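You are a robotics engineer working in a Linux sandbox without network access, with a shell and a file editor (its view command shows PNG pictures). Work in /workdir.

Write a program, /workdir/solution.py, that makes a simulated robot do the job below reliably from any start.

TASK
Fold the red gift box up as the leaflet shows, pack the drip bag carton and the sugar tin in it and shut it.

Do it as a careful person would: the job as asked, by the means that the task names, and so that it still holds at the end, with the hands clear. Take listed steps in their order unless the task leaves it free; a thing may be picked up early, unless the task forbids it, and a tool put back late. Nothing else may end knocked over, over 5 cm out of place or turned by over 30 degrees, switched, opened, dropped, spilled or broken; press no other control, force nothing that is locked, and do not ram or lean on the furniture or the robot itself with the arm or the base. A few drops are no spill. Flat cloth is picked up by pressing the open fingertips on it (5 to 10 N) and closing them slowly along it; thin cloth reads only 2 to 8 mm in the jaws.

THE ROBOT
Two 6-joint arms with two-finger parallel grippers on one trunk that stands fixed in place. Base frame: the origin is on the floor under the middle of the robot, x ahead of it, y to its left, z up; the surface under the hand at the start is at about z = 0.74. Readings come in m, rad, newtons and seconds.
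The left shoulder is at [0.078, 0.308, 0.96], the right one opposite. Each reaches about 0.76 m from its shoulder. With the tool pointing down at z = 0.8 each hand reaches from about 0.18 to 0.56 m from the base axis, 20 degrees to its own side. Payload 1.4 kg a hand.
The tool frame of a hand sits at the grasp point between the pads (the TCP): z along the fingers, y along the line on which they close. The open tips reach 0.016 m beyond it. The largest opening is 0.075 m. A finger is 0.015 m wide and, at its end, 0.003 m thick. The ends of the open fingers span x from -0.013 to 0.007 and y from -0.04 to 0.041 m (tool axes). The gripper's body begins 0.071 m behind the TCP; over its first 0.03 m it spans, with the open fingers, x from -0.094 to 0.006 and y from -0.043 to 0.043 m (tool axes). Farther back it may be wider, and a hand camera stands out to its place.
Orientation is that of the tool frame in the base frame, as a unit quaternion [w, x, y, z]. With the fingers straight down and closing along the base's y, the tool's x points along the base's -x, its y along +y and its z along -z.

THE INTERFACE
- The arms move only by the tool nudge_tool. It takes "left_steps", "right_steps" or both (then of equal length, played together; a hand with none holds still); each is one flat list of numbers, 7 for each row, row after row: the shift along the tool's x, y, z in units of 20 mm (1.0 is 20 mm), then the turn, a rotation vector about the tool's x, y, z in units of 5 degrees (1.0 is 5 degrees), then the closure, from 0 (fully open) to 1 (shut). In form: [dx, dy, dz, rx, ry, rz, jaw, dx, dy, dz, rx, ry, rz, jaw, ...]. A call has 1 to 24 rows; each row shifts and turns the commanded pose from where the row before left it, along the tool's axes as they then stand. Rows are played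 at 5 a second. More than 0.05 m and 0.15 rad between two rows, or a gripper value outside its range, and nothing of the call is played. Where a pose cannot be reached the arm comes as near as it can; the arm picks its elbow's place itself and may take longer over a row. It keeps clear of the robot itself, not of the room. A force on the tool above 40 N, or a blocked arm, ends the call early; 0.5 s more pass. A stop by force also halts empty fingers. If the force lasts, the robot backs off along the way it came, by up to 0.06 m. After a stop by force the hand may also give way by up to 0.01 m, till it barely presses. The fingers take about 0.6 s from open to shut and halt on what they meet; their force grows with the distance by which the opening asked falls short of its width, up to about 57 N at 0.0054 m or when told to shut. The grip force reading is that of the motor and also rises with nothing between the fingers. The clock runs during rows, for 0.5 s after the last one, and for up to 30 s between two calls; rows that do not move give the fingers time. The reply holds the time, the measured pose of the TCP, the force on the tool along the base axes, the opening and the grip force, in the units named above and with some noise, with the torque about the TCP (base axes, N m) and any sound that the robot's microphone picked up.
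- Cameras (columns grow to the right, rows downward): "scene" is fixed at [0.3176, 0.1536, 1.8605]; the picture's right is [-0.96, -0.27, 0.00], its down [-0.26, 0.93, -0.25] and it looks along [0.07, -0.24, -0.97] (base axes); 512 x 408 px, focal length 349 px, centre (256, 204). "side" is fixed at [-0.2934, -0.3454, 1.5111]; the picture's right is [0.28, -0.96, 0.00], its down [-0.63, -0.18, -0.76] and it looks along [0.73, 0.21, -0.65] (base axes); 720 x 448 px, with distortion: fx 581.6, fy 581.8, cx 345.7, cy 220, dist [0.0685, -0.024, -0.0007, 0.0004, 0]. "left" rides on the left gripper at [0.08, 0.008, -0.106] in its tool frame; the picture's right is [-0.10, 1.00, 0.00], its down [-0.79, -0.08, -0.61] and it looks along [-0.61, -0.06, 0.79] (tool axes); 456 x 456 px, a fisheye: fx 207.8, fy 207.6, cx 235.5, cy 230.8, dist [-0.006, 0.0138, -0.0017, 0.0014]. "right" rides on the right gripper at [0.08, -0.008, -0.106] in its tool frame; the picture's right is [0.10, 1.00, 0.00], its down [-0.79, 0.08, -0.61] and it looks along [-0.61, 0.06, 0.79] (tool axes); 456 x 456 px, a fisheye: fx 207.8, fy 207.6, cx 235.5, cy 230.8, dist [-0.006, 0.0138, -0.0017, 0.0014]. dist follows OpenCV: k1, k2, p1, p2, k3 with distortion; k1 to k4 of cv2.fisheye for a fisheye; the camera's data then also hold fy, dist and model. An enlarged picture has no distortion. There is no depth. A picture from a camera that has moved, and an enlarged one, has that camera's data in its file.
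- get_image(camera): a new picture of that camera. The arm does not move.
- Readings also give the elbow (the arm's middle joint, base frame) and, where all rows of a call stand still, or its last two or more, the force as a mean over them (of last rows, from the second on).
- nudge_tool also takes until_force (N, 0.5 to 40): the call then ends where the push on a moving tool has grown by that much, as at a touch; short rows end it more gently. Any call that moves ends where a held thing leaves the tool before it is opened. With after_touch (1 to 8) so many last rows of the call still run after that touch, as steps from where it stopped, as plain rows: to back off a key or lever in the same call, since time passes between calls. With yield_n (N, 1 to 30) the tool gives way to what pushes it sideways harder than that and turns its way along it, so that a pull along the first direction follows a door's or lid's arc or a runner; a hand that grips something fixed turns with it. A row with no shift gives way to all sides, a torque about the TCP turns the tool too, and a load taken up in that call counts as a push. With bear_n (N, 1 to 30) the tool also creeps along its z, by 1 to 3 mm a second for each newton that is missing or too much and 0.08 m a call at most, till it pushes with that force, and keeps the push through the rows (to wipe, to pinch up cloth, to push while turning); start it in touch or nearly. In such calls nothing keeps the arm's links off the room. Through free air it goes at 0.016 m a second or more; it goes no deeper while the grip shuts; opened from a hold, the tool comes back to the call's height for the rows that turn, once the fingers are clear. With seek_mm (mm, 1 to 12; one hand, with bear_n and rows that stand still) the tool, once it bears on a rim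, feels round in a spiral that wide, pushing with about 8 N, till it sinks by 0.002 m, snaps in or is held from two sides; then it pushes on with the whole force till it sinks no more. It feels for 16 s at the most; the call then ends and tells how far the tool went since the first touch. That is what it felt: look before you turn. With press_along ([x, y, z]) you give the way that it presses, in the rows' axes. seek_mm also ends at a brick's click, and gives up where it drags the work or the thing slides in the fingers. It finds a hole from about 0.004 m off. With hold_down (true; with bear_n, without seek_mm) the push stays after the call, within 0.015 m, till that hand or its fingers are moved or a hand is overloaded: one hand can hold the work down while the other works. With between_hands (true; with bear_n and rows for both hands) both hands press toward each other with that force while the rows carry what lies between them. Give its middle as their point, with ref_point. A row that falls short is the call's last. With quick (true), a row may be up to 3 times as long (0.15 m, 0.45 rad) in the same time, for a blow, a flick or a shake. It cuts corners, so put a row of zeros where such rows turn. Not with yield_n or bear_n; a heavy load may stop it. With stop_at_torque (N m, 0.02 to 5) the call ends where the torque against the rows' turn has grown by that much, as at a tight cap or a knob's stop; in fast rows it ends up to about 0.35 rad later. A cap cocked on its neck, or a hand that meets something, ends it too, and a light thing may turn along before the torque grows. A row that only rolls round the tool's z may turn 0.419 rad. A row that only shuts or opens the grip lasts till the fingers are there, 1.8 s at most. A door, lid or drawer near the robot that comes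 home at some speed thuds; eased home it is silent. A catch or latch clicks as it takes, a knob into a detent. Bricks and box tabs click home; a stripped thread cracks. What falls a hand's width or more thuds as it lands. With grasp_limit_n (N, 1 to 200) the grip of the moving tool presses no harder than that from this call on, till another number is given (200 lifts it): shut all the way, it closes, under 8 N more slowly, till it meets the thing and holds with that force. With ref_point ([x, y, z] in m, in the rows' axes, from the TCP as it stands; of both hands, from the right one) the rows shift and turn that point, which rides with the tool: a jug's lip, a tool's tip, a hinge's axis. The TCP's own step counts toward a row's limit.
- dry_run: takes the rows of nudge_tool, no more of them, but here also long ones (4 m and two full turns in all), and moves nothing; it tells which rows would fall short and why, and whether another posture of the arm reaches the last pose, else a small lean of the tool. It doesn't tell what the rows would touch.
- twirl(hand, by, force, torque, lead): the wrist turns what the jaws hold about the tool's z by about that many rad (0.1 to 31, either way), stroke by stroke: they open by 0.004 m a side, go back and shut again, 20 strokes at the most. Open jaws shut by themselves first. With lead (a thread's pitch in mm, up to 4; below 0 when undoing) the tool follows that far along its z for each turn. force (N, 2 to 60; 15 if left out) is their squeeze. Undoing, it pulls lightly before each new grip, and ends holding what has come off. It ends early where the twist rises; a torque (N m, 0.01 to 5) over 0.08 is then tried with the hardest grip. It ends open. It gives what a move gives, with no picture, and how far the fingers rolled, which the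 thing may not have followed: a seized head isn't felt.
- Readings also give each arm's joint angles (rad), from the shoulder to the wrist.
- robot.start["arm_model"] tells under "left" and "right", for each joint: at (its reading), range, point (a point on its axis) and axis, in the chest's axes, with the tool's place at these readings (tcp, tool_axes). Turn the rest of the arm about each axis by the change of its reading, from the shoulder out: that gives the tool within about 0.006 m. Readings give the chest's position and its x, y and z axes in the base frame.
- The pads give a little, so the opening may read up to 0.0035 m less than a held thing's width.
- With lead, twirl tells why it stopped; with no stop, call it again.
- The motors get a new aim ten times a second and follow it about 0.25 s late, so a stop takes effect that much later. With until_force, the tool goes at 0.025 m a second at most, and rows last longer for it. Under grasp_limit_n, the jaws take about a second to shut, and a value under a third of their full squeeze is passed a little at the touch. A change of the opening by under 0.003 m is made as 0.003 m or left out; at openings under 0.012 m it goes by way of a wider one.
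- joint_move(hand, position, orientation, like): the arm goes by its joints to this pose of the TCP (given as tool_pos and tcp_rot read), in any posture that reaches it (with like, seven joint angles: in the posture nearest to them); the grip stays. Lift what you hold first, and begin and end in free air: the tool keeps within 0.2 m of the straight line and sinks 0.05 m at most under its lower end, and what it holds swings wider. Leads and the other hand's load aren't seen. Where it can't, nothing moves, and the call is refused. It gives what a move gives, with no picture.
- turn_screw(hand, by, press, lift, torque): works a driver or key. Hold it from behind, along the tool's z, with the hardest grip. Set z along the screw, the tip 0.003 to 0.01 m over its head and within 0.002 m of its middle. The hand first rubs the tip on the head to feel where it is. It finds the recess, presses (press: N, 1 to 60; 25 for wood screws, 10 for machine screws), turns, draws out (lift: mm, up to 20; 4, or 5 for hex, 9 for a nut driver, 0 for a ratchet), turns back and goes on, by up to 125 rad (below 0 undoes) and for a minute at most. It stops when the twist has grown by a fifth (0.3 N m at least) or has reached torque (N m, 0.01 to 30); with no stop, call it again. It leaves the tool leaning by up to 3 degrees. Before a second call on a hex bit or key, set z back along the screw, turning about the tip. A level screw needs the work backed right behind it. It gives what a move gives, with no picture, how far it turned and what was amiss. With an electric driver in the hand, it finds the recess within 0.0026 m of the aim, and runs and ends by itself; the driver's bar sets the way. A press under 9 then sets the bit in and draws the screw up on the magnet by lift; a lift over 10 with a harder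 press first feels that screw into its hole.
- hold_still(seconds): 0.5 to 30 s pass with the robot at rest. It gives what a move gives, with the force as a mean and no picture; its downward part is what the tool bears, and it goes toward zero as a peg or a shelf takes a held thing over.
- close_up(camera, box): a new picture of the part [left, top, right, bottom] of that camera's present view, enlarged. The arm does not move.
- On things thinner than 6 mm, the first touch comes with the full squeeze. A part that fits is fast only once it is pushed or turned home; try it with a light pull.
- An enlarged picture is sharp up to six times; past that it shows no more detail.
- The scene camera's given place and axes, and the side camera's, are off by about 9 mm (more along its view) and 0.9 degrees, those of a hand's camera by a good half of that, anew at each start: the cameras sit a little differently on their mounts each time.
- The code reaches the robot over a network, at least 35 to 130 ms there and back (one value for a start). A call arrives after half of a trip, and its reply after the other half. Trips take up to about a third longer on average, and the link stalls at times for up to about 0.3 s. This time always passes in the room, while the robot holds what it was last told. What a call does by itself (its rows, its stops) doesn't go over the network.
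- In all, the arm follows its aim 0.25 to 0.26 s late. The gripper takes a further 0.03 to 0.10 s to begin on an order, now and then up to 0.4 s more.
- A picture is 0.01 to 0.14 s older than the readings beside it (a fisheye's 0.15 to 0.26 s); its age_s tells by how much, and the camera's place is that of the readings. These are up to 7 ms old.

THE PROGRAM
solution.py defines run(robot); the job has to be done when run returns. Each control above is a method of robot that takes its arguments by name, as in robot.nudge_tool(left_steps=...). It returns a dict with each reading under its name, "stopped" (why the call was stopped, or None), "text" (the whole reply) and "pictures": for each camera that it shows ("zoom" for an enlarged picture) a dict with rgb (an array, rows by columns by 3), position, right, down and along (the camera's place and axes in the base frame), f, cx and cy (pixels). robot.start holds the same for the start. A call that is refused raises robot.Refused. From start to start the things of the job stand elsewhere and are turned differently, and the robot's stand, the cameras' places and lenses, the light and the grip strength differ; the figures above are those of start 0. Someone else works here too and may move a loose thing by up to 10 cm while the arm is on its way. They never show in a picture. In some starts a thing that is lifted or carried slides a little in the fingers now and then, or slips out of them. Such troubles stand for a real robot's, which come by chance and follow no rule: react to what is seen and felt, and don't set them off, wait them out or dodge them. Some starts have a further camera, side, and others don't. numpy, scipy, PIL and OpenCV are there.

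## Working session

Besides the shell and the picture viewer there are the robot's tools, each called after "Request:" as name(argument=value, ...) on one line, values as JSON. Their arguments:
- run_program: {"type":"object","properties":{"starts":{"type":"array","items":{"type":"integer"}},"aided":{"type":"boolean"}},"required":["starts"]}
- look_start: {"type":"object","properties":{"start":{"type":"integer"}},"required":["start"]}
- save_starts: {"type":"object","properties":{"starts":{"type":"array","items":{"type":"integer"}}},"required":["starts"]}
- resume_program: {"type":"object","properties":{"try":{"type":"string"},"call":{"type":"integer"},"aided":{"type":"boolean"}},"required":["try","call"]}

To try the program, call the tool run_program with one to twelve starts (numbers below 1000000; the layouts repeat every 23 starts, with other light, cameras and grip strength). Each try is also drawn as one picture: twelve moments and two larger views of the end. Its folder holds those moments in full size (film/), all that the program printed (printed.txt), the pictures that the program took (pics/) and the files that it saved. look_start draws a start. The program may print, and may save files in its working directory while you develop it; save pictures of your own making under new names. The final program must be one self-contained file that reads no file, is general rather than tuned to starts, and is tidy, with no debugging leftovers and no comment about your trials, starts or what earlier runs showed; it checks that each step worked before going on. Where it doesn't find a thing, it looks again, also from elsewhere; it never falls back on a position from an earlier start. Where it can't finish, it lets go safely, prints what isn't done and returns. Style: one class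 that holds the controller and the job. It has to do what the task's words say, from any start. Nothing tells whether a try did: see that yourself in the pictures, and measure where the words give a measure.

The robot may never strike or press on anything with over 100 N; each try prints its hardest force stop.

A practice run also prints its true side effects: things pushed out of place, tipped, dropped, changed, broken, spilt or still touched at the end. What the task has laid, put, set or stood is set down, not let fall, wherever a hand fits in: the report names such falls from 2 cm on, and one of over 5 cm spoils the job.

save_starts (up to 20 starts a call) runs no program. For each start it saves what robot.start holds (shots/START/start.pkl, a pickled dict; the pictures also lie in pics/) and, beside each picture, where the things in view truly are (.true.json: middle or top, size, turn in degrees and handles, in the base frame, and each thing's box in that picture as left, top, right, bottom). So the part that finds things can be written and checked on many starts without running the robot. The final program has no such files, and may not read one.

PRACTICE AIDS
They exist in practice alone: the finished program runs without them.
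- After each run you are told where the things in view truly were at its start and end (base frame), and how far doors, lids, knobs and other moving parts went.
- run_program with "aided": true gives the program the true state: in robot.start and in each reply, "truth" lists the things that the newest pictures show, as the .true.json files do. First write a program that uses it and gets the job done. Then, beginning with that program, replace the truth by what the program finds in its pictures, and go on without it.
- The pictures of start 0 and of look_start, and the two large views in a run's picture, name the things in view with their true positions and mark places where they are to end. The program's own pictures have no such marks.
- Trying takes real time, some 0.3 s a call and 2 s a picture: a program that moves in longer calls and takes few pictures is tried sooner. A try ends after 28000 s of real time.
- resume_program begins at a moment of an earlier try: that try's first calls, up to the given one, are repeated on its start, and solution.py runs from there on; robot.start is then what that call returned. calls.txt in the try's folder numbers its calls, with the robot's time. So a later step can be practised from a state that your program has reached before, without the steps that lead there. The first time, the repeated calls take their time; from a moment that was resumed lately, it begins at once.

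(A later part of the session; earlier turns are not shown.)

```bash
cd /workdir && cat src/h_walls.py src/i_sides.py
```

```text
    # ------------------------------------------------------------ ways to fold a panel

    def on_panel(self, name, angle, radius, aside=0.):
        """A point in a panel folded to this angle, the way from its crease to that point, and the way it folds."""
        panel = PANELS[name]
        R, t = frames({**self.box, name: angle})[name]
        return R @ (panel.crease + radius * panel.out + aside * abs(cross(panel.out, UP))) + t, R @ panel.out, R[:, 2]

    def against(self, name, angle, radius, aside, R, force=0., step=6, face=1):
        """A waypoint at which the shut fingertips push on the outer (1) or inner (-1) face of a panel at this angle."""
        p, _, normal = self.on_panel(name, angle, radius, aside)
        return way(p - face * (HALF + abs(normal @ R[:, :2]) @ [6, 2.5]) * normal, R, 0, face * force * normal, step)

    def height(self, name):
        """How high a panel's far edge stands over the table."""
        return self.on_panel(name, self.box[name], PANELS[name].length)[0][2] - self.box['z']

    def hold_down(self, arm, p, R, force, height=90):
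        self.move(arm, *self.over(arm, p, R, 0, height), way(p + 12 * UP, step=15), way(p, step=5),
                  way(force=self.along(*force), step=12))

    def lift_edge(self, arm, name, length, aside, camera, angle, push):
        """Sets a flat run of panels aslant: one finger's pad presses on its cut edge and rolls up with it."""
        out = self.on_panel(name, 0, length)[1]

        def at_edge(a, off=NONE, push=0., lift=0., step=5.):
            edge, radial, normal = self.on_panel(name, a, length, aside)
            R = tool(self.box['yaw'] + camera, azimuth(out), max(12 - a, -10))
            finger = R[:, 1] * np.sign(R[:, 1] @ out) * 17
            return way(edge - HALF * normal - finger + off, R, 34, lift * normal - push * radial, step)

        landing = at_edge(0, 8 * out)
        self.move(arm, *self.over(arm, landing.p, landing.R, 34, 90), at_edge(0, 8 * out + 12 * UP, step=20))
        self.move(arm, landing, way(rest=2), at_edge(0, 8 * out, 0, -3), at_edge(0, NONE, 2, -2.5, 3),
                  at_edge(0, NONE, max(push, 7), -2.5))
        self.move(arm, at_edge(0, NONE, push, -1))
        give = (arm.p - self.felt(arm)) @ out
        for a in np.arange(4, angle + 1, 4):
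            self.move(arm, at_edge(a, NONE, push, .5, 2.5))
            if (arm.p - self.felt(arm)) @ self.on_panel(name, a, 0)[1] > give + 5:
                break
        self.wait(10)
        self.move(arm, at_edge(a, NONE, 3, 0, 10), at_edge(a, 30 * out, step=15))

    def overfold(self, arm, name, radius, aside, turn, start, goal, force, dwell):
        """Pushes a panel round to well past its place, holds it there for its crease to set, and lets it back."""
        def touching(a, push=0., step=6):
            return self.against(name, a, radius, aside, turn(a), push, step)

        self.move(arm, *[touching(a, force * share) for a, share in zip(np.linspace(start, goal - 25, 9), np.linspace(.2, 1, 9))])
        for _ in range(12):
            normal = self.on_panel(name, goal - 10, 0)[2]
            short = np.degrees((touching(goal).p - self.felt(arm)) @ normal / radius)
            if short < 2 or force > 23:
                break
            force = max(force, self.push(arm) @ normal + .5)
            self.move(arm, touching(goal - max(0, short - 25), force, 4))
        self.wait(dwell)
        self.box[name] = .59 * goal
        self.move(arm, *[touching(goal - back, min(force, 5) * share, 8)
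                         for back, share in ((10, .7), (25, .4), (40, .2), (55, 0), (70, 0), (85, 0))])

    def pinch(self, arm):
        """Shuts the fingers slowly on a panel."""
        self.move(arm, *[way(opening=opening) for opening in np.linspace(arm.opening, 0, 8)], way(rest=3))
        if not .6 < self.gap(arm) < 4.5:
            raise Setback('the fingers did not shut on one panel')

    # ------------------------------------------------------------ front and back wall, with the blank lying sideways

    def lengthwise(self, toward, lean):
        return self.hand(90 + 90 * self.hind.sign, toward, lean)

    def slant_lid(self, attempt):
        self.hold_down(self.fore, self.at(0, 100, HALF), self.lengthwise(-90, 40), (0, 3, -24), 130)
        self.lift_edge(self.hind, 'lid', 156.6, 0, 90 + 90 * self.hind.sign, 32, 10 + attempt)
        self.box['lid'] = 7

    def raise_front(self, attempt):
        """Rocks the blank on the lid's crease so that the front wall lifts, takes that and bends it over."""
        fore, hind = self.fore, self.hind
        camera = 90 + 90 * hind.sign

        def gripped(tilt, angle, opening, back=0., step=10):
            crease = np.array([-20. * hind.sign, 54 - 108 * cos(tilt), 108 * sin(tilt)])
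            p = crease + (26 + back) * np.array([0, -cos(angle), sin(angle)])
            R = rz(self.box['yaw']) @ rx(90 - angle) @ tool(camera, camera, 28)
            return way(self.at(*p), R, opening, step=step)

        if attempt:
            self.slant_lid(attempt)
        before, scoop = gripped(11.5, 28, 68, 75, 20), gripped(11.5, 28, 68)
        self.move(fore, *self.over(fore, before.p, before.R, 68, 90), before)
        self.hold_down(hind, self.at(0, 150, HALF), self.lengthwise(90, 20), (0, 0, -5))
        self.move(fore, way(scoop.p - self.along(0, 60), step=10), scoop)
        self.park(hind)
        self.pinch(fore)
        self.move(fore, *[gripped(0, angle, 0) for angle in np.linspace(45, 125, 7)])
        self.wait(4)
        self.move(fore, *[gripped(0, angle, 0) for angle in (105, 85, 72)], way(opening=30, rest=4),
                  gripped(0, 72, 30, 60))
        self.box['front'] = 72

    def push_front_over(self, attempt):
        def turn(a):
            return self.lengthwise(-90, np.interp(a, [60, 130], [48, 25]))

        aside = -22 * self.hind.sign
        self.move(self.fore, *self.reach(self.fore, self.against('front', 40, 48, aside, turn(0)).p, turn(0)))
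        self.hold_down(self.hind, self.at(aside, 36, HALF), self.lengthwise(90, 30), (0, 0, -18))
        self.overfold(self.fore, 'front', 48, aside, turn, 50, 150 + 4 * attempt, 4, 8)
        self.box.update({'left front ear': -35, 'right front ear': -35})

    def draw_back_up(self, attempt):
        """Takes the tuck flap and draws the back wall upright by it. It springs back to about half of that."""
        hind, camera = self.hind, 90 + 90 * self.hind.sign

        def gripped(opening=0, pull=0., away=0., step=12, **angles):
            box = {**self.box, **angles}
            R, t = frames(box)['tuck']
            turn = rz(box['yaw']) @ rx(max(box['back'] + box['lid'] + box['tuck'], 28) - 90) @ tool(camera, camera, 25)
            return way(R @ [0, 236, 0] + t - away * turn[:, 2], turn, opening, pull * (R[:, 1] + R[:, 2] / 2), step)

        self.hold_down(self.fore, self.at(0, -12, HALF), self.lengthwise(-90, 25), (0, 0, -22))
        back = self.box['back'] + max(0, self.box['z'] + 30 - gripped().p[2]) / 3.1
        before = gripped(60, away=70, step=20, back=back)
        self.move(hind, *self.over(hind, before.p, before.R, 60, 130), before,
                  way(gripped(back=back).p + self.along(0, 62), step=10), gripped(60, step=8, back=back))
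        self.pinch(hind)
        self.move(hind, *[gripped(pull=3, back=a, lid=10, tuck=-3) for a in np.linspace(22, 92, 6)])
        self.wait(15)
        self.move(hind, *[gripped(back=a, lid=9, tuck=0) for a in (75, 60, 45)], way(opening=30, rest=4),
                  gripped(30, away=70, back=45, lid=9, tuck=0))
        self.box['back'] = 45

    def push_back_over(self, attempt):
        def turn(a):
            return self.lengthwise(90, np.interp(a, [60, 130], [63, 42]))

        self.hold_down(self.fore, self.at(0, -12, HALF), self.lengthwise(-90, 25), (0, 0, -22))
        self.move(self.hind, way(self.at(0, 290, 90), turn(0), 0), way(self.at(0, 250, 36), step=20),
                  way(self.at(0, 130, 30), step=15))
        self.overfold(self.hind, 'back', 53, 0, turn, 40, 155 + 4 * attempt, 4, 8)
        self.move(self.hind, way(self.at(0, 240, 50), step=15))
        self.box.update({'left back ear': -40, 'right back ear': -40, 'lid': -35})

    def turn_box(self, attempt):
        """Slides the box by its front wall to where it stands between the hands, its lid away from the robot."""
        arm = self.hind

        def gripped(share, opening=0, away=0., step=12):
            box = {**self.box, **{key: self.box[key] + share * wrap(self.home[key] - self.box[key], period)
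                                  for key, period in (('x', 4000), ('y', 4000), ('yaw', 360))}}
            R = rz(box['yaw']) @ tool(90 + 90 * arm.sign, 90 + 90 * arm.sign, 35)
            return way(self.at(-25 * arm.sign, -55, 26, box) - away * R[:, 2], R, opening, step=step)

        above = gripped(0, 36, 70, 20)
        self.move(arm, way([300, 150 * arm.sign, self.box['z'] + 250], above.R, 36),
                  way([*gripped(0, away=130).p[:2], self.box['z'] + 240]), above, gripped(0, 36))
        self.pinch(arm)
        self.move(arm, *map(gripped, np.linspace(0, 1, 7)[1:]))
        self.move(arm, way(opening=30, rest=4), gripped(1, 30, 80))
        self.box.update(self.home, z=self.box['z'])
        self.stand_by(arm)

    # ------------------------------------------------------------ ears and side walls

    def sided(self, arm, camera, toward, lean):
        """A turn of the right hand at the box's right side, or its mirror image for the left."""
        return self.hand(*[90 + (90 - angle) * arm.sign for angle in (camera, toward)], lean)

    def beside(self, arm, x, y, z):
        """A point of the box frame, with x toward this arm's side."""
        return self.at(-arm.sign * x, y, z)

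    def expect(self, arm, **angles):
        self.box.update({f'{arm.name} {name}'.replace('_', ' '): angle for name, angle in angles.items()})

    def stand_by(self, arm, height=110):
        self.move(arm, *self.rise(arm, height), way(self.beside(arm, 200, -20, height + 10)))

    def hold_floor(self, arm):
        self.hold_down(arm, self.beside(arm, 35, 8, HALF + 3), self.sided(arm, -15, -30, 37), (0, 0, -15), 100)

    def ear_turn(self, arm, wall, angle=0):
        if wall == 'front':
            return self.sided(arm, -158, 3, 32)
        return self.sided(arm, *[np.interp(angle, [0, 80], ends) for ends in ((-100, -158), (-5, -48), (63, 42))])

    def fold_ears(self, attempt, arm):
        self.hold_floor(self.other(arm))
        for wall, sign in (('back', 1), ('front', -1)):
            name = f'{arm.name} {wall} ear'
            if self.box[name] < 72:
                self.move(arm, *self.reach(arm, self.beside(arm, 115, 112 * sign, 18), self.ear_turn(arm, wall)),
                          way(self.beside(arm, 119, 65 * sign, 16), step=12))
                self.overfold(arm, name, 36, 69 * sign, lambda a: self.ear_turn(arm, wall, a), -5, 150 + 5 * attempt, 1.5, 5)

    def is_plumb(self, wall):
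        """A wall that leans in is in the way of the sides' tops. One that leans out holds its ears too high."""
        return 85 < self.box[wall] < 90.5

    def set_walls(self, attempt):
        arm = self.right
        self.hold_floor(self.left)
        for wall in ('back', 'front'):
            if self.is_plumb(wall):
                continue
            now, face = self.box[wall], np.sign(88 - self.box[wall])
            radius, aside, *turn = {('back', 1): (37, 80, -95, 8, 63), ('back', -1): (50, 45, -120, -70, 35),
                                    ('front', 1): (48, 65, 10, -45, 27), ('front', -1): (50, 45, -150, 30, 25)}[wall, face]

            def touching(angle, force=0.):
                return self.against(wall, angle, radius, aside, self.sided(arm, *turn), force, 4, face)

            clear = touching(now - 18 * face)
            self.move(arm, *self.reach(arm, clear.p, clear.R))
            self.trace(arm, touching(now - 5 * face), *[touching(87 + face * (attempt - 2.5), 1.2 + 1.2 * face)] * 5)
            self.move(arm, clear)
            self.box[wall] = 88

    def across_side(self, arm, x, z, lean, opening, force=(0, 0), step=7):
        """A waypoint that puts the inner finger's tip at a place in the side wall's cross section."""
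        R = rz(self.box['yaw']) @ ry(-arm.sign * lean) @ tool(-90, -90, 28)
        p = self.beside(arm, x + opening / 2 * cos(lean), -8, z - opening / 2 * sin(lean))
        return way(p, R, opening, self.along(-arm.sign * force[0], 0, force[1]), step)

    def under_side(self, arm, *angles, inset=0):
        radii = np.interp(angles, [10, 20, 35, 50], [108, 103, 99, 97]) - inset
        return [self.across_side(arm, 96 + r * cos(a), r * sin(a), 38, max(0, a - 35), (-sin(a), cos(a)))
                for a, r in zip(angles, radii)]

    def over_side(self, arm, angle, radius, push, draw=0):
        """A waypoint that bends a side's upper part to this slope, about the top of its upright outer wall."""
        x, z = 93 + radius * cos(angle) + 2 * sin(angle), 59 + radius * sin(angle) - 2 * cos(angle)
        lean, above = np.interp(angle, [180, 220, 245], [38, 24, 8]), angle < 180
        force = (draw * cos(angle) - push * sin(angle)) * above, push * cos(angle) + draw * sin(angle)
        return self.across_side(arm, x, z, lean, max((99 - x) / cos(lean), 50 * above), force, 5)

    def curl(self, arm):
        return self.box[f'{arm.name} top'] + self.box[f'{arm.name} inner']

    def slant_side(self, attempt, arm):
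        self.hold_floor(self.other(arm))
        self.lift_edge(arm, f'{arm.name} outer', 123, -40, -90, 28, 8.2 + attempt)
        self.expect(arm, top=5, inner=8)

    def fold_side(self, attempt, arm):
        self.hold_floor(self.other(arm))
        if self.box[f'{arm.name} outer'] < 30:
            self.raise_side(arm)
        if self.curl(arm) < 60:
            self.curl_side(arm)
        else:
            self.iron_side(arm)
        self.expect(arm, outer=51, top=55, inner=63)
        self.move(arm, *[self.over_side(arm, angle, 25, 5.7) for angle in (191, 206, 220)])
        self.wait(8)
        self.move(arm, *[self.over_side(arm, angle, radius, 4, 2) for angle, radius in ((225, 32), (235, 36), (245, 36))])
        self.latch_side(arm)

    def raise_side(self, arm):
        """Scoops a slanting side up. It springs back half way."""
        above = self.across_side(arm, 235, 20, 38, 0, step=20)
        self.move(arm, *self.over(arm, above.p, above.R, 0, 70), above)
        self.move(arm, self.across_side(arm, 235, 6, 38, 0, step=12), self.across_side(arm, 208, 6, 38, 0, step=5),
                  *self.under_side(arm, 10, 20, 35, 50, 65, 80, 92, 100, 80, 60, 45, 35))
        self.expect(arm, outer=48)

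    def curl_side(self, arm):
        """Pushes a half raised side upright and bends it over the ears."""
        start = self.under_side(arm, 30)[0]
        if norm(arm.p - start.p) > 30:
            self.move(arm, *self.reach(arm, start.p + self.along(-40 * arm.sign, 0), start.R), start)
        self.move(arm, *self.under_side(arm, 35, 50, 65, 80, 92, inset=13))
        self.move(arm, *[self.over_side(arm, angle, 25, push) for angle, push in np.linspace((105, 2), (177, 4.5), 6)])

    def iron_side(self, arm):
        """Pushes a curled side upright with the outer finger, and presses its ridge flat with the inner finger's pad."""
        points = [self.across_side(arm, 96 + 48 * cos(angle) - 60 * cos(38), 48 * sin(angle) + 60 * sin(38), 38, 60)
                  for angle in (32, 45, 60, 75, 90)]
        self.move(arm, *self.reach(arm, points[0].p, points[0].R, 60), *points)
        self.move(arm, *[self.across_side(arm, 73, z, 58, 44, force, 5)
                         for z, force in ((80, (-2, 0)), (54, (-3, -2)), (52, (-6, -22)))])
        self.wait(8)

    def latch_side(self, arm):
        """Squeezes a side's tabs over their slots, draws them in with a light grip and presses them home by the ridge."""
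        clicks = self.clicks
        self.move(self.other(arm), way(force=-4 * UP, step=10))
        for _ in range(3):
            self.move(arm, self.across_side(arm, 66, 11, 0, 31, (0, -3), 4), way(rest=2))
            self.move(arm, *[self.across_side(arm, min(96 - opening, 90), 11, 0, opening, step=4) for opening in (22, 14, 0)],
                      way(rest=5))
            if self.gap(arm) < 11:
                break
        off = dot(self.felt(arm) - arm.p, self.along(1, 0)) * self.along(1, 0)
        for grip in (13, 9):
            self.move(arm, way(force=-21 * UP, step=8, rest=4), grasp_limit_n=grip)
        self.move(arm, way(arm.p + off, step=12), way(opening=30, rest=4), way(arm.p + off + 64 * UP, step=12),
                  grasp_limit_n=200)
        ridge = self.beside(arm, 88, 0, 61) + off
        self.move(arm, way(ridge + 14 * UP, self.sided(arm, -130, -60, 20), 0, rest=3))
        self.settle(arm)
        self.move(arm, way(arm.p - 13 * UP, step=4), way(force=-23 * UP, step=6))
        self.move(arm, way(step=10), way(arm.p + 30 * UP, step=10))
        if self.clicks == clicks:
            raise Setback('the tabs did not click')
        self.latched.add(arm.name)
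        self.expect(arm, outer=90, top=90, inner=90, front_ear=90, back_ear=90)
```

```bash
cd /workdir && cat src/j_pack.py src/k_lid.py src/l_job.py dev.py S mk
```

```text
    # ------------------------------------------------------------ the carton and the tin

    def spot(self, thing, arm, p):
        """Looks closely for a thing around a point. Tells whether it is there."""
        for _ in range(3):
            score, found, yaw = search_thing(self.view_from(arm, p, 120), thing, grid_around(p, 120, 2), 3)
            if score > .62 and norm(found - p) < 45:
                self.places[thing.name] = found, yaw
                return True
            if score < .4 or norm(found - p) < 45:
                break
            p = found
        return False

    def find_thing(self, thing):
        """Finds a thing on the table, from above or else through the hands' cameras, moving them if need be."""
        for place in HOVERS:
            self.hover(*place)
            self.wait(.5)
            for arm in (None, *self.arms):
                score, p, _ = search_thing(self.view_from(arm), thing, table_grid(self.box['z'] + THING_HEIGHT), 9,
                                           self.table > 8)
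                if score > .45 and self.spot(thing, arm, p):
                    return
        raise Trouble(f'the {thing.name} was not found')

    def nearest_arm(self, thing):
        return self.left if self.places[thing.name][0][1] > 0 else self.right

    def margin(self, arm, p, R):
        """How many degrees the joints keep from their limits at a pose; below zero if it is out of reach."""
        q, miss = solve(arm, p, R)
        q = q - arm.errors[:6]
        room = min((p + R @ point)[0] - radius for point, radius in HAND_BULK) - MOUNT_FRONT
        return min(np.degrees(np.minimum(q - arm.low, arm.high - q).min()) - 2 - miss, room / 2)

    def choose_grip(self, arm, places, leans):
        """For each place and turn of a thing, the turn of a hand that holds it across; and the joints' margin."""
        def best_turn(p, yaw, lean):
            turns = [tool(camera, camera, lean) for camera in (yaw, yaw + 180)]
            margins = [min(self.margin(arm, p + height * UP, R) for height in (0, 70)) for R in turns]
            return turns[np.argmax(margins)], max(margins)

        options = [list(zip(*[best_turn(*place, lean) for place in places])) for lean in leans]
        turns, margins = options[np.argmax([min(15, *margins) - abs(lean) / 5 for (_, margins), lean in zip(options, leans)])]
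        return turns, min(margins)

    def take(self, arm, thing, goal, leans):
        """Lifts a thing just off the table. Gives the turn of the hand that will lay it as the goal asks."""
        def grip():
            p, yaw = self.places[thing.name]
            p = np.array([*p[:2], self.box['z'] + 5])
            turns, margin = self.choose_grip(arm, [(p, yaw), goal], leans)
            if margin < -4:
                raise Setback(f'the {thing.name} is out of reach')
            return p, *turns

        p, first, _ = grip()
        self.move(arm, *self.over(arm, p, first, WIDE, 70), way(rest=3))
        if not self.spot(thing, arm, self.places[thing.name][0]):
            raise Setback(f'the {thing.name} is no longer there')
        p, first, last = grip()
        self.move(arm, way(p + 70 * UP, first))
        for height, step in ((25, 30), (0, 6)):
            self.move(arm, way(p + height * UP, step=step, rest=1))
            if not self.spot(thing, arm, p + 13 * UP) or (abs((self.places[thing.name][0] - p)[:2] @ first[:2, :2]) > [15, 8]).any():
                raise Setback(f'the {thing.name} has moved')
        if self.felt(arm)[2] > p[2] + 8:
            raise Setback(f'a finger has landed on the {thing.name}')
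        self.settle(arm)
        self.move(arm, way(opening=62), way(opening=0, rest=8), grasp_limit_n=thing.squeeze)
        self.carry(arm, thing, way(arm.p + 14 * UP, step=6))
        return last

    def carry(self, arm, thing, *points):
        for point in points:
            self.move(arm, point)
            if not 48 < self.gap(arm) < 60:
                raise Setback(f'the {thing.name} is not in the fingers')

    def set_down(self, arm, thing, p):
        self.carry(arm, thing, way(p + 12 * UP, step=12))
        self.move(arm, way(p, force=-2 * UP, step=4), way(rest=2), way(opening=64, rest=4))
        self.move(arm, way(step=10), way(arm.p + 85 * UP, step=12), grasp_limit_n=200)
        self.places[thing.name] = p + 13 * UP, azimuth(arm.R[:, 0])

    def work_area(self):
        """A mask on the table's grid of where the card or the hands are yet to sweep low over the table."""
        x, y = self.home['x'], self.hind.sign * 290
        areas = [laid(oblong(400, 560), x, 0, 0), laid(oblong(500, 400), x, 0, 0), laid(oblong(130, 180), x, y, 0)]
        for share in np.linspace(0, 1, 12) if self.box['back'] < 45 else ():
            pose = self.on_the_way(self.sideways, share)
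            areas += [laid(1.1 * panel.outline, pose['x'], pose['y'], pose['yaw']) for panel in PANELS.values()]
        return stamp(table_grid(0), *areas)

    def is_handy(self, thing):
        """Whether a thing is out of the way, and can be taken so that it will lie lengthwise in the box."""
        p, yaw = self.places[thing.name]
        places = [(p - 13 * UP, yaw), (self.at(0, 0, 8, self.home), self.home['yaw'])]
        return (not (stamp(table_grid(0), laid(oblong(*THING_OUTLINE), *p[:2], yaw)) * self.work_area()).any()
                and self.choose_grip(self.nearest_arm(thing), places, PACKING_LEANS)[1] > 0)

    def put_aside(self, attempt, thing):
        arm, (p, yaw), grid = self.nearest_arm(thing), self.places[thing.name], table_grid(self.box['z'] + 5)
        free = np.maximum(self.bare_table, stamp(grid, laid(oblong(130, 85), *p[:2], yaw))) > self.work_area()
        room, distance = 4 * cv2.distanceTransform(free.astype(np.uint8), cv2.DIST_L2, 5), norm((grid - arm.points[0])[..., :2])
        strain = np.maximum(abs(distance - 400) - 70, 350 - grid[..., 0]).clip(0)
        cost = 30 * (75 - room).clip(0) + strain ** 2 / 8 + norm(grid - p)
        goal = grid.reshape(-1, 3)[cost.argmin()]
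        yaw = azimuth(goal - arm.points[0]) + np.clip(wrap(yaw - azimuth(goal - arm.points[0]), 180), -45, 45)
        self.carry(arm, thing, way(goal + 14 * UP, self.take(arm, thing, (goal, yaw), range(-20, 61, 5)), step=15))
        self.set_down(arm, thing, goal)

    def put_in(self, attempt, thing, level):
        arm, goal = self.nearest_arm(thing), self.at(0, 2, HALF + 6.5 + level)
        last = self.take(arm, thing, (goal, self.box['yaw']), PACKING_LEANS)
        self.carry(arm, thing, way(self.beside(arm, 260, -5, 19), last, step=20), way(self.beside(arm, 170, -5, 84), step=15),
                   way(self.at(0, 0, 84), step=15))
        self.set_down(arm, thing, goal)

    def is_packed(self, thing):
        p, yaw = self.places[thing.name]
        corners = laid(oblong(*THING_OUTLINE), *self.in_box_frame(p)[:2], yaw - self.box['yaw'])
        return (abs(corners) < [90, 60]).all()

    # ------------------------------------------------------------ the lid

    def on_tuck(self, arm, lid, tuck=0., opening=0, away=0., press=0., step=12):
        """A waypoint that has the tuck flap between the fingers, from this arm's side."""
        placed = frames({**self.box, 'lid': lid, 'tuck': tuck})
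        R, t = placed['tuck']
        camera, slope = 90 + 90 * arm.sign, self.box['back'] + lid + tuck
        turn = rz(self.box['yaw']) @ rx(slope - 90) @ rz(arm.sign * max(0, 108 - slope) * .45) @ tool(camera, camera, 63)
        return way(R @ [-45 * arm.sign, 238, 0] + t - away * turn[:, 2], turn, opening, -press * placed['lid'][0][:, 1], step)

    def hold_lid_upright(self, arm):
        """Takes the tuck flap and draws the lid forward by it, while the other hand holds the box down by a corner."""
        other, lid, tuck = self.other(arm), self.box['lid'], self.box['tuck']
        self.hold_down(other, self.beside(other, 91, -26, 62), self.sided(other, -152, -62, 42), (0, 0, -14), 110)
        entry = self.on_tuck(arm, lid, tuck)
        self.move(arm, *self.reach(arm, entry.p, entry.R, 65, 150))
        self.move(arm, *[self.on_tuck(arm, angle, tuck, opening) for angle, opening in np.linspace((lid, 65), (18, 20), 6)])
        self.box['lid'] = 18
        self.pinch(arm)
        self.move(arm, self.on_tuck(arm, 18, tuck, press=7, step=6))

    def let_lid_go(self, arm, lid, tuck):
        self.move(arm, self.on_tuck(arm, lid, tuck, press=2), way(opening=30, rest=4), self.on_tuck(arm, lid, tuck, 30, 130))
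        self.box.update(lid=lid, tuck=tuck)

    def fold_wing(self, attempt, arm):
        def turn(a):
            return self.sided(arm, *[np.interp(a, [0, 130], ends) for ends in ((-100, -150), (-10, -70), (63, 63))])

        name = f'{arm.name} wing'
        self.hold_lid_upright(self.other(arm))
        self.stand_by(arm)
        self.move(arm, *self.reach(arm, self.against(name, -35, 45, 175, turn(0)).p, turn(0)))
        self.overfold(arm, name, 37, 175, turn, -10, 160 + 3 * attempt, 2.5, 5)
        self.stand_by(arm, 150)
        self.let_lid_go(self.other(arm), 5, self.box['tuck'])

    def fold_tuck(self, attempt):
        self.hold_lid_upright(self.left)
        self.move(self.left, *[self.on_tuck(self.left, 18 - .42 * tuck, tuck, press=6) for tuck in np.linspace(15, 104, 7)])
        self.wait(5)
        self.move(self.left, self.on_tuck(self.left, -15, 80, press=2))
        self.let_lid_go(self.left, -3, 56)

    def shut_lid(self, attempt):
        """One finger steers the tuck flap in behind the front wall, while its fellow brings the lid down.

        The other hand backs the box.
        """
        left, right = self.arms

        def touching(name, radius, lid, tuck, tilt, opening, force=(0, 0), away=0.):
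            R = rz(self.box['yaw']) @ rx(tilt) @ tool(0, 0, 20)
            panel, t = frames({**self.box, 'back': 91, 'lid': lid, 'tuck': tuck})[name]
            across = R[:, 1] * np.sign(R[2, 1]) * (opening if name == 'tuck' else -opening) / 2
            return way(panel @ (PANELS[name].crease + [0, radius, -HALF - away]) + t + across, R, opening,
                       self.along(0, *force), 6)

        def astride(lid, *rest):
            normal = self.along(0, -cos(lid + 1), -sin(lid + 1))
            near, far = [(touching('tuck', radius, lid, *rest).p - touching('lid', 0, lid, *rest).p) @ normal for radius in (0, 1)]
            return touching('tuck', min(36, near / (near - far)), lid, *rest)

        lid, tuck = self.box['lid'] + self.box['back'] - 91, self.box['tuck']
        above = touching('tuck', 36, lid, tuck, 12, 42, away=20)
        self.move(right, *self.reach(right, above.p, above.R, 42, 150), touching('tuck', 36, lid, tuck, 12, 42),
                  *[touching('tuck', 36, *angles, 42, (0, -1)) for angles in np.linspace((lid, tuck + 8, 12), (35, 72, 27), 6)[1:]])
        behind = self.against('back', 90, 48, 0, self.sided(left, -70, 12, 48))
        self.move(left, *self.reach(left, behind.p + self.along(0, 12), behind.R, height=150), behind)
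        self.settle(left)
        self.move(left, way(force=self.along(0, -1)))
        self.trace(right, *[astride(*step) for step in (
            (36, 84, 30, 41, (1, -1.5)), (37, 96, 32, 40, (2, -2.5)), (40, 106, 34, 38, (2.5, -3)), (45, 113, 36, 35, (3, -3.5)),
            (51, 117, 38, 34, (3, -4)), (57, 118, 38, 34, (3, -4)), (63, 117, 38, 34, (3, -4)), (68, 114, 38, 34, (2.5, -4)),
            (70, 108, 38, 36, (1.5, -4)))])
        for lid, tilt, force in ((70, 30, 2), (74, 18, 2), (80, 10, 2), (86, 6, 3)):
            self.move(right, touching('lid', 78, lid, 90, tilt, 44, (0, -force)))
        self.move(left, way(step=4), way(left.p + self.along(0, 15), step=6))
        self.move(right, touching('lid', 78, 89, 90, 5, 44, (0, -12)))
        self.wait(8)
        self.move(right, *self.rise(right, 140))
        self.box.update(lid=90, tuck=90)

    # ------------------------------------------------------------ the job

    def let_go(self):
        """Ends all pushing and gripping, and takes the hands away."""
        for _ in range(3):
            try:
                for arm in self.arms:
                    self.move(arm, way(opening=min(self.gap(arm) + 12, WIDE), rest=3), grasp_limit_n=200)
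                self.park(*self.arms)
                break
            except Setback as setback:
                print(f'letting go: {setback}')
        for arm in self.arms:
            self.adopt_reading(arm)

    def achieve(self, goal, reached, step, *args, check=None, attempts=4):
        """Takes a step and looks at what came of it, till its goal is reached."""
        for attempt in range(attempts):
            if reached():
                return
            try:
                step(attempt, *args)
                self.park(*sorted(self.arms, key=lambda arm: norm(arm.force)))
            except Setback as setback:
                print(f'{goal}: {setback}')
                self.let_go()
            (check or self.look)()
        if not reached():
            raise Trouble(f'{goal} failed {attempts} times')

    def choose_home(self, width, least):
        """Picks the place where the box is worked on: near the robot, but with the table under this much of it."""
        x = np.arange(least, 451.)
        inside = self.on_table([[(ahead, y) for ahead in x] for y in (-width / 2, width / 2)]).min(0)
        self.home = dict(x=x[np.minimum(inside, 56).argmax()], y=0, z=self.box['z'], yaw=-90)

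    def prepare(self):
        self.hover(*HOVERS[0])
        self.calibrate(FIRST_STATIONS)
        self.hover(*HOVERS[0])
        self.bare_table, whole = find_table(self.view_from(None), self.box['z'])
        self.table = 4 * cv2.distanceTransform(whole, cv2.DIST_L2, 5)
        self.choose_home(460, 400)
        self.hind, self.fore = self.arms if cos(self.box['yaw']) > 0 else self.arms[::-1]
        self.sideways = dict(self.home, x=max(self.home['x'], 420), y=-50 * self.hind.sign, yaw=90 - 90 * self.hind.sign)
        for thing in (CARTON, TIN):
            self.make_handy(thing)
        self.achieve('sliding the flat box within reach', lambda: self.lies_at(self.sideways, 15, 6), self.drag_blank,
                     check=self.find_blank, attempts=9)
        self.calibrate(SECOND_STATIONS)

    def check_thing(self, thing):
        if not self.spot(thing, None, self.places[thing.name][0]):
            self.find_thing(thing)

    def make_handy(self, thing):
        self.find_thing(thing)
        self.achieve(f'putting the {thing.name} aside', lambda: self.is_handy(thing), self.put_aside, thing,
                     check=lambda: self.check_thing(thing), attempts=6)

    def bring_home(self):
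        self.achieve('turning the box', lambda: self.lies_at(self.home, 22, 8), self.turn_box)

    def fold_walls(self):
        self.achieve('slanting the lid', lambda: self.height('tuck') > 16, self.slant_lid)
        self.achieve('raising the front wall', lambda: self.box['front'] > 52, self.raise_front)
        self.achieve('creasing the front wall', lambda: self.box['front'] > 86, self.push_front_over)
        self.achieve('slanting the lid', lambda: self.height('tuck') > 10, self.slant_lid)
        self.achieve('raising the back wall', lambda: self.box['back'] > 35, self.draw_back_up)
        self.achieve('creasing the back wall', lambda: self.box['back'] > 86, self.push_back_over)

    def fold_sides(self):
        for arm in self.arms:
            self.bring_home()
            self.achieve(f'folding the {arm.name} ears',
                         lambda: min(self.box[f'{arm.name} {wall} ear'] for wall in ('front', 'back')) >= 72, self.fold_ears, arm)
        self.achieve('setting the walls upright', lambda: self.is_plumb('front') and self.is_plumb('back'), self.set_walls,
                     attempts=7)
        for arm in (self.right, self.left):
            self.bring_home()
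            self.achieve(f'slanting the {arm.name} side', lambda: self.height(f'{arm.name} inner') > 9, self.slant_side, arm)
            self.achieve(f'folding the {arm.name} side', lambda: arm.name in self.latched, self.fold_side, arm)

    def pack(self):
        self.choose_home(100, 392)
        self.bring_home()
        for thing, level in ((CARTON, 0), (TIN, THING_HEIGHT)):
            self.make_handy(thing)
            self.achieve(f'packing the {thing.name}', lambda: self.is_packed(thing), self.put_in, thing, level,
                         check=lambda: (self.look(), self.check_thing(thing)), attempts=6)

    def shut(self):
        for arm in self.arms:
            self.bring_home()
            self.achieve(f'folding the {arm.name} wing', lambda: self.box[f'{arm.name} wing'] > 88, self.fold_wing, arm)
        self.achieve('folding the tuck flap', lambda: self.box['tuck'] > 42, self.fold_tuck)
        self.achieve('shutting the lid', lambda: self.box['lid'] + self.box['back'] > 176, self.shut_lid, attempts=1)

    def work(self):
        stages = [('the walls are not up', self.prepare), ('the walls are not up', self.fold_walls),
                  ('the sides are not folded', self.fold_sides), ('the things are not packed', self.pack),
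                  ('the lid is not shut', self.shut)]
        for done, (_, stage) in enumerate(stages):
            try:
                stage()
            except (Trouble, Setback, self.robot.Refused) as why:
                print(f'Not finished ({why}):', ', '.join(dict(stages[done:])))
                self.let_go()
                return
        print('The box is folded, packed and shut.')


def run(robot):
    GiftPacker(robot).work()


# ================================================================ DEV ONLY
import pickle, sys, time, builtins, traceback, glob, copy
sys.path.insert(0, '/workdir')
np.set_printoptions(suppress=True, linewidth=220, precision=1)
def log(*a):
    with open('log.txt', 'a') as f: builtins.print(*a, file=f)
TN = {'front wall': 'front', 'back wall': 'back', 'lid': 'lid', 'tuck flap': 'tuck'}
for _s in ('left', 'right'):
    for _a, _b in (('front ear', 'front ear'), ('back ear', 'back ear'), ('outer wall', 'outer'), ('wall top', 'top'), ('inner wall', 'inner'), ('lid wing', 'wing')): TN[f'{_s} {_a}'] = f'{_s} {_b}'
def short(n): return ''.join(w[0] for w in n.split()).upper() if ' ' in n else n
class Proxy:
    def __init__(s, robot): s._r = robot; s.n = 0; s.start = robot.start; s.Refused = robot.Refused; s.T = {}; s.heard = []; s.note(robot.start)
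    raw = []
    def note(s, r):
        s.raw = s.raw[-3:] + [np.asarray(p['rgb']) for p in r.get('pictures', {}).values()]
        for t in r.get('truth', []): s.T[TN.get(t['name'].replace('red gift box ', ''), t['name'])] = t
        if r.get('stopped'): log('   STOPPED', s.n, r['stopped'])
        for l in r.get('text', '').split('\n'):
            if 'short' in l: log('   SHORT', s.n, l[:5], l[l.find('('):][:90])
            if re.search('click|thud|sound|heard|crack', l): log('   HEARD', s.n, l[:160])
    def __getattr__(s, k):
        def f(**kw):
            s.n += 1; r = getattr(s._r, k)(**kw); s.note(r); return r
        return f
class Dev(GiftPacker):
    verbose = False
    def angles(s): return {k: t['now'] for k, t in s.robot.T.items() if 'now' in t and k in PANELS}
    def tell(s, *a):
        T = s.robot.T; b = T.get('red gift box'); pose = ''
        if b and hasattr(s, 'gauge'): pose = 'dbox %s' % (np.r_[rz(-s.box['yaw']) @ (np.array(b['centre']) * 1000 + s.gauge[:3] - s.at(0, 0)), wrap(b['yaw'] + s.gauge[3] - s.box['yaw']), b['tilt']].round().astype(int))
        if pose == getattr(s, 'oldpose', ''): pose = ''
        else: s.oldpose = pose
        A = s.angles(); old = getattr(s, 'told', {}); s.told = {k: v if abs(v - old.get(k, 0)) > .9 else old.get(k, 0) for k, v in A.items()}
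        log(f'[{s.robot.n}]', *a, pose, ' '.join(f'{short(k)}={v:.0f}' for k, v in sorted(A.items()) if abs(v - old.get(k, 0)) > .9))
    def set_gauge(s):
        b = s.robot.T.get('red gift box')
        if b: s.gauge = np.r_[s.at(0, 0) - np.array(b['centre']) * 1000, wrap(s.box['yaw'] - b['yaw'])]; log('gauge', s.gauge)
    def cheat(s): s.box.update(s.angles())
    def relocate(s):
        b = s.robot.T['red gift box']; x, y, _ = np.array(b['centre']) * 1000 + s.gauge[:3]; s.box.update(x=x, y=y, yaw=b['yaw'] + s.gauge[3]); s.cheat()
    aid = True; looks = 0
    def calibrate(s, st): super().calibrate(st); s.set_gauge(); s.tell('cal', [len(x.sights) for x in s.sessions], 'real %.0f' % (time.time() - T0))
    def view_from(s, *a):
        v = super().view_from(*a); w = copy.copy(v); w.image = cv2.imencode('.png', s.robot.raw[-1])[1]; s.robot.views = getattr(s.robot, '__dict__').get('views', [])[-11:] + [w]; return v
    def look(s):
        s.robot.views = []; guess = dict(s.box); seen = s.seen = getattr(s, 'seen', None) or dict(s.box); s.looks += 1
        try: super().look()
        finally:
            b = s.robot.T.get('red gift box'); truth = dict(s.box); n = len(s.robot.views); o = f'views={n} ' if n > 3 else ''
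            if b:
                x, y, _ = np.array(b['centre']) * 1000 + s.gauge[:3]; truth.update(s.angles(), x=x, y=y, yaw=b['yaw'] + s.gauge[3])
                o += ' '.join(f'{short(k)}={s.box[k]:.0f}/{truth[k]:.0f}' for k in truth if abs(wrap(s.box[k] - truth[k])) > dict(x=3, y=3, yaw=2, front=2.6, back=2.6, lid=4).get(k, 25 if k[-3:] in ('top', 'ner') else 12 if 'wing' in k else 7))
            else: o += '%.0f,%.0f,%.0f ' % (s.box['x'], s.box['y'], s.box['yaw']) + ' '.join(f'{short(k)}={s.box[k]:.0f}' for k in PANELS if abs(s.box[k] - seen[k]) > 2.5)
            if o: log('  LOOK', o)
            pickle.dump((s.robot.views[-3:], guess, truth, s.goal, seen), open(f'look{s.looks:02}.pkl', 'wb'))
    def spot(s, thing, arm, p):
        ok = super().spot(thing, arm, p); t = s.robot.T.get(thing.name)
        if t and ok:
            p, yaw = s.places[thing.name]; e = np.r_[((p - np.array(t['centre']) * 1000 - s.gauge[:3]) @ rz(t['yaw']))[:2], wrap(yaw - t['yaw'] - s.gauge[3], 180)]
            if abs(e).max() > 5: log('   spot', thing.name[:4], arm and arm.name, e.round())
        if not ok: log('   spot FAILED', thing.name, arm and arm.name)
        return ok
    def achieve(s, goal, reached, step, *a, **k):
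        def logged(attempt, *a):
            s.goal = goal; s.save(f'c{s.robot.n}', f'>> {step.__name__} {attempt or ""}'); step(attempt, *a)
        super().achieve(goal, reached, logged, *a, **k)
    def wait(s, t):
        super().wait(t)
        if t > 1: s.tell('  dwell')
    def pinch(s, arm): super().pinch(arm); s.tell('  pinch %.1f' % s.gap(arm))
    def loc(s, p): return rz(-s.box['yaw']) @ (p - s.at(0, 0))
    def order(s, arm):
        r = super().order(arm); m = solve(arm, arm.p, arm.R, arm.q)[1]
        if m > 3 and m > getattr(s, 'miss', (0,))[0]: s.miss = (int(m), arm.name, arm.p.round().tolist(), arm.q.round(2).tolist())
        return r
    def play(s, plans, **kw):
        ok = super().play(plans, **kw)
        if hasattr(s, 'miss'): log('   IK MISS', s.robot.n, s.miss); del s.miss
        if s.verbose: s.tell(*[f'{a.name[0]} {s.loc(a.p).round().astype(int)} e{(s.loc(s.felt(a)) - s.loc(a.p)).round().astype(int)} F{(rz(-s.box["yaw"]) @ s.push(a)).round().astype(int)} o{s.gap(a):.0f}' for a, _ in plans])
        return ok
    split = False
    def move(s, arm, *points, **kw):
        if not s.split: return super().move(arm, *points, **kw)
        k = next((i for i, p in enumerate(points) if p.step <= s.split), len(points) - 1)
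        return all([GiftPacker.move(s, arm, *points[:k + 1], **kw)] + [GiftPacker.move(s, arm, p, **kw) for p in points[k + 1:]])
    def shot(s, p=(0, 0, 40), r=170):
        v = s.side; P = s.at(*p); s.enlarged('side', v, project(v, P), r * v.focus[0] / norm(P - v.p))
    def save(s, name, note='SAVED'):
        d = copy.deepcopy({k: v for k, v in s.__dict__.items() if k not in ('robot', 'reading', 'verbose', 'split')})
        for v in [v for x in d['sessions'] for _, v, _ in x.sights] + [z[0] for a in d['arms'] for z in a.sightings]: v.image = None
        for v in [d['scene'], d['side']] + [a.view for a in d['arms']]:
            if v: v.image = np.zeros(v.image.shape[:2], bool)
        pickle.dump((d, s.robot.n, s.robot.T), open(f'{name}.pkl', 'wb')); s.tell(''); log(note)
T0 = time.time()
def begin(robot, state=None):
    P = Proxy(robot)
    if state is None:
        s = Dev(P); s.side = make_view(robot.start['pictures']['side']) if 'side' in robot.start['pictures'] else None; return s
    run, name = state.split('/')
    d, P.n, T = pickle.load(open(glob.glob(f'/workdir/runs/{run}*/{name}.pkl')[0], 'rb')); P.T = {**T, **P.T}
    s = Dev.__new__(Dev); s.__dict__.update(d); s.robot = P; s.reading = robot.start; s.seen = dict(s.box)
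    for a in s.arms:
        if len(a.aim) == 2: a.aim = a.sent = (*a.aim, a.opening)
    return s
def run(robot):
    try: main(robot)
    except Exception: log('\n'.join(l[:150] for l in traceback.format_exc().split('\n') if not l.startswith('    '))[-700:])
def need(s, name, lo, hi):
    v = s.angles()[name]
    if not lo <= v <= hi: s.shot(); raise Trouble(f'{name}={v}')
def watch(*names, split=False):
    for n in names:
        def f(s, *a, _o=getattr(Dev, n), **k):
            s.verbose, s.split = True, split
            try: return _o(s, *a, **k)
            finally: s.verbose = s.split = False
        f.__name__ = n; setattr(Dev, n, f)
#!/bin/bash
# ./S run start [from] [to] : compact log
sed -n "/${3:-.}/,/${4:-NEVER}/p" /workdir/runs/$1_start$2/log.txt | sed 's/stopped in //; s/; the commanded pose.*//; s/^\[[0-9]*\] *dwell/~/; s/  */ /g; s/ $//' | cut -c1-150 | tr '\n' '|' | sed 's/|>>/\n>>/g'; echo
#!/bin/bash
# ./mk -> final solution; ./mk - <<E (dev main) -> dev solution
cd /workdir
if [ -z "$1" ]; then cat src/*.py > solution.py; else cat src/*.py dev.py > solution.py; cat "$1" >> solution.py; fi
python -m py_compile solution.py
```

```bash
cd /workdir && ./S 077 49; echo; ./S 077 54; cat runs/077_start54/printed.txt
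```

```text
gauge [ 6. -5.4 1.2 -1. ]|[49] cal [11] real 60 dbox [0 0 0 0 0]| IK MISS 50 (10, 'left', [270.0, 450.0, 1000.0], [-0.5, 0.09, 1.59, 1.41, 1.58, -0.51])| IK MISS 53 (10, 'left', [270.0, 450.0, 1000.0], [-0.5, 0.09, 1.59, 1.41, 1.58, -0.51])|[57]
>> put_aside| IK MISS 59 (10, 'left', [270.0, 450.0, 1000.0], [-0.5, 0.09, 1.59, 1.41, 1.58, -0.51])| IK MISS 78 (10, 'left', [270.0, 450.0, 1000.0], [-0.5, 0.09, 1.59, 1.41, 1.58, -0.51])| spot suga None [-1. 5. -1.]|[82]
>> put_aside| spot suga right [-2. 7. -1.]| spot suga right [ 1. 7. -1.]| spot suga right [ 1. 7. -1.]| IK MISS 101 (10, 'left', [270.0, 450.0, 1000.0], [-0.5, 0.09, 1.59, 1.41, 1.58, -0.51])|[103]
>> drag_blank|[112] dbox [-1 0 0 0 0]
>> drag_blank 1|gauge [ 5.6 -4.4 -1.7 -1.3]|[167] cal [11, 13] real 246 dbox [0 0 0 0 0]|[167]
>> slant_lid|~ lid=28 tuck=8|[189] lid=10 tuck=0
>> raise_front|[194] pinch 2.5 dbox [-1 15 8 -1 7] back=6 front=20|~ dbox [-7 1 0 -1 0] back=-0 front=123 lid=11|[202] dbox [ 0 0 0 -1 0] front=70
>> push_front_over|~ front=150 LFE=-40 RFE=-40|[219] front=89 LFE=-19 RFE=-19
>> draw_back_up|[224] pinch 2.3 front=79 lid=14 tuck=13|~ dbox [-1 1 0 -1 0] back=85 lid=20 tuck=-5|[234] dbox [0 0 0 0 0] back=44 front=78 lid=13 tuck=-1
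>> push_back_over|~ back=160 front=76 LBE=-75 lid=-63 RBE=-75|[251] dbox [-1 0 0 -1 0] back=91 LBE=-42 lid=-34 RBE=-42
>> turn_box|[254] pinch 2.3 back=88 front=90|[262] dbox [1 0 0 0 0] back=85 front=88
>> fold_ears|~ back=81 LBE=152|~ front=81 LBE=89 LFE=156|[283] dbox [0 1 0 0 0] LFE=91
>> fold_ears|~ back=76 RBE=152|~ dbox [1 1 0 0 0] front=80 RBE=89 RFE=156|[304] dbox [0 1 0 0 0] RFE=91
>> set_walls|[333] dbox [ 0 1 0 -1 0] back=91 front=89
>> set_walls 1|[350] back=88
>> slant_side|~ RI=22 RT=15|[368] RI=8 RT=2
>> fold_side|~ dbox [ 1 1 0 -1 0] RFE=89 RI=32 RO=88 RT=98| HEARD 382 heard: click, click|[398] dbox [0 0 0 0 0] front=88 RBE=90 RI=86 RO=90 RT=94
>> slant_side|~ dbox [3 0 0 0 0] LI=12 LT=12|[415] dbox [ 0 1 0 -1 0] LI=0 LT=0
>> slant_side 1|~ dbox [4 1 0 0 0] LI=13 LT=13|[432] dbox [ 0 1 0 -1 0] LI=0 LT=-0
>> slant_side 2|~ dbox [9 1 0 0 0] LI=8 LT=9|[448] dbox [ 0 0 0 -1 0] LI=1 LT=0
>> slant_side 3|~ dbox [11 2 0 0 0] LI=19 LT=14|[470] END t=1192 real 1239 dbox [ 0 1 0 -1 0] LI=7 LT=0|

gauge [-2.5 -1.9 2.2 -0.2]|[49] cal [11] real 67 dbox [0 0 0 0 0]|[57]
>> put_aside|[83]
>> drag_blank|[92]
>> drag_blank 1|[101] dbox [-1 -1 0 0 0]
>> drag_blank 2|[110] dbox [-1 0 0 0 0]
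>> drag_blank 3|gauge [-2.9 -1.8 2.9 -0.4]|[165] cal [11, 13] real 272 dbox [0 0 0 0 0]|[165]
>> slant_lid|~ dbox [ 0 -1 0 0 0] lid=28 tuck=8|[187] lid=9 tuck=0
>> raise_front|[192] pinch 3.2 dbox [ 1 13 10 0 8] back=6 front=17|~ dbox [10 8 0 0 0] back=-0 front=122 lid=11|[200] dbox [ 0 -1 0 0 0] front=69
>> push_front_over|~ front=148 LFE=-34 RFE=-34|[216] front=88 LFE=-17 RFE=-17
>> draw_back_up|[221] pinch 2.1 front=80 lid=13 tuck=13|~ dbox [0 0 0 0 0] back=87 lid=18 tuck=-5|[231] back=44 front=80 lid=12 tuck=-1
>> push_back_over|~ back=160 LBE=-77 lid=-67 RBE=-77|[249] back=92 LBE=-43 lid=-37 RBE=-43
>> turn_box|[252] pinch 2.1 dbox [ 0 -2 0 0 0] back=89 front=90|[260] dbox [ 0 -1 0 0 0] back=86 front=88
>> fold_ears|~ back=81 LBE=154|~ front=80 LBE=90 LFE=154|[281] LFE=90
>> fold_ears|~ back=78 RBE=154|~ RBE=90 RFE=156|[302] dbox [1 0 0 0 0] RFE=91
>> set_walls|[331] dbox [ 0 0 0 -1 0] back=89 front=89
>> slant_side|~ RI=22 RT=16|[349] dbox [ 0 -1 0 -1 0] RI=9 RT=4
>> fold_side|~ dbox [ 1 -1 0 -1 0] RFE=90 RI=30 RO=88 RT=99| HEARD 364 heard: click, click|[379] dbox [ 0 -1 0 0 0] RI=86 RO=90 RT=94
>> slant_side|~ dbox [ 2 -1 0 0 0] LI=19 LT=15|[397] dbox [ 1 -1 0 0 0] LI=7 LT=3
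>> fold_side|~ LFE=89 LI=28 LO=88 LT=99| HEARD 411 heard: click, click|[432] dbox [1 0 0 0 0] LI=86 LO=90 LT=94
>> put_in| spot drip left [ 1. -34. -1.]|[450]
>> put_in 1| spot drip left [ 1. -34. -1.]|[468]
>> put_in 2| spot drip left [ 1. -34. -1.]|[486] dbox [ 1 -1 0 0 0]
>> put_in 3| spot drip left [ -0. -34. -1.]|[504]
>> put_in 4| spot drip left [ -2. -35. -1.]|[522] dbox [1 0 0 0 0]
>> put_in 5| spot drip left [ -1. -34. -1.]|[546] END t=1298 real 1338 dbox [ 1 -1 0 0 0]|
packing the drip bag carton: the drip bag carton has moved
packing the drip bag carton: the drip bag carton has moved
packing the drip bag carton: the drip bag carton has moved
packing the drip bag carton: the drip bag carton has moved
packing the drip bag carton: the drip bag carton has moved
packing the drip bag carton: the drip bag carton has moved
Not finished (packing the drip bag carton failed 6 times): the things are not packed, the lid is not shut
```

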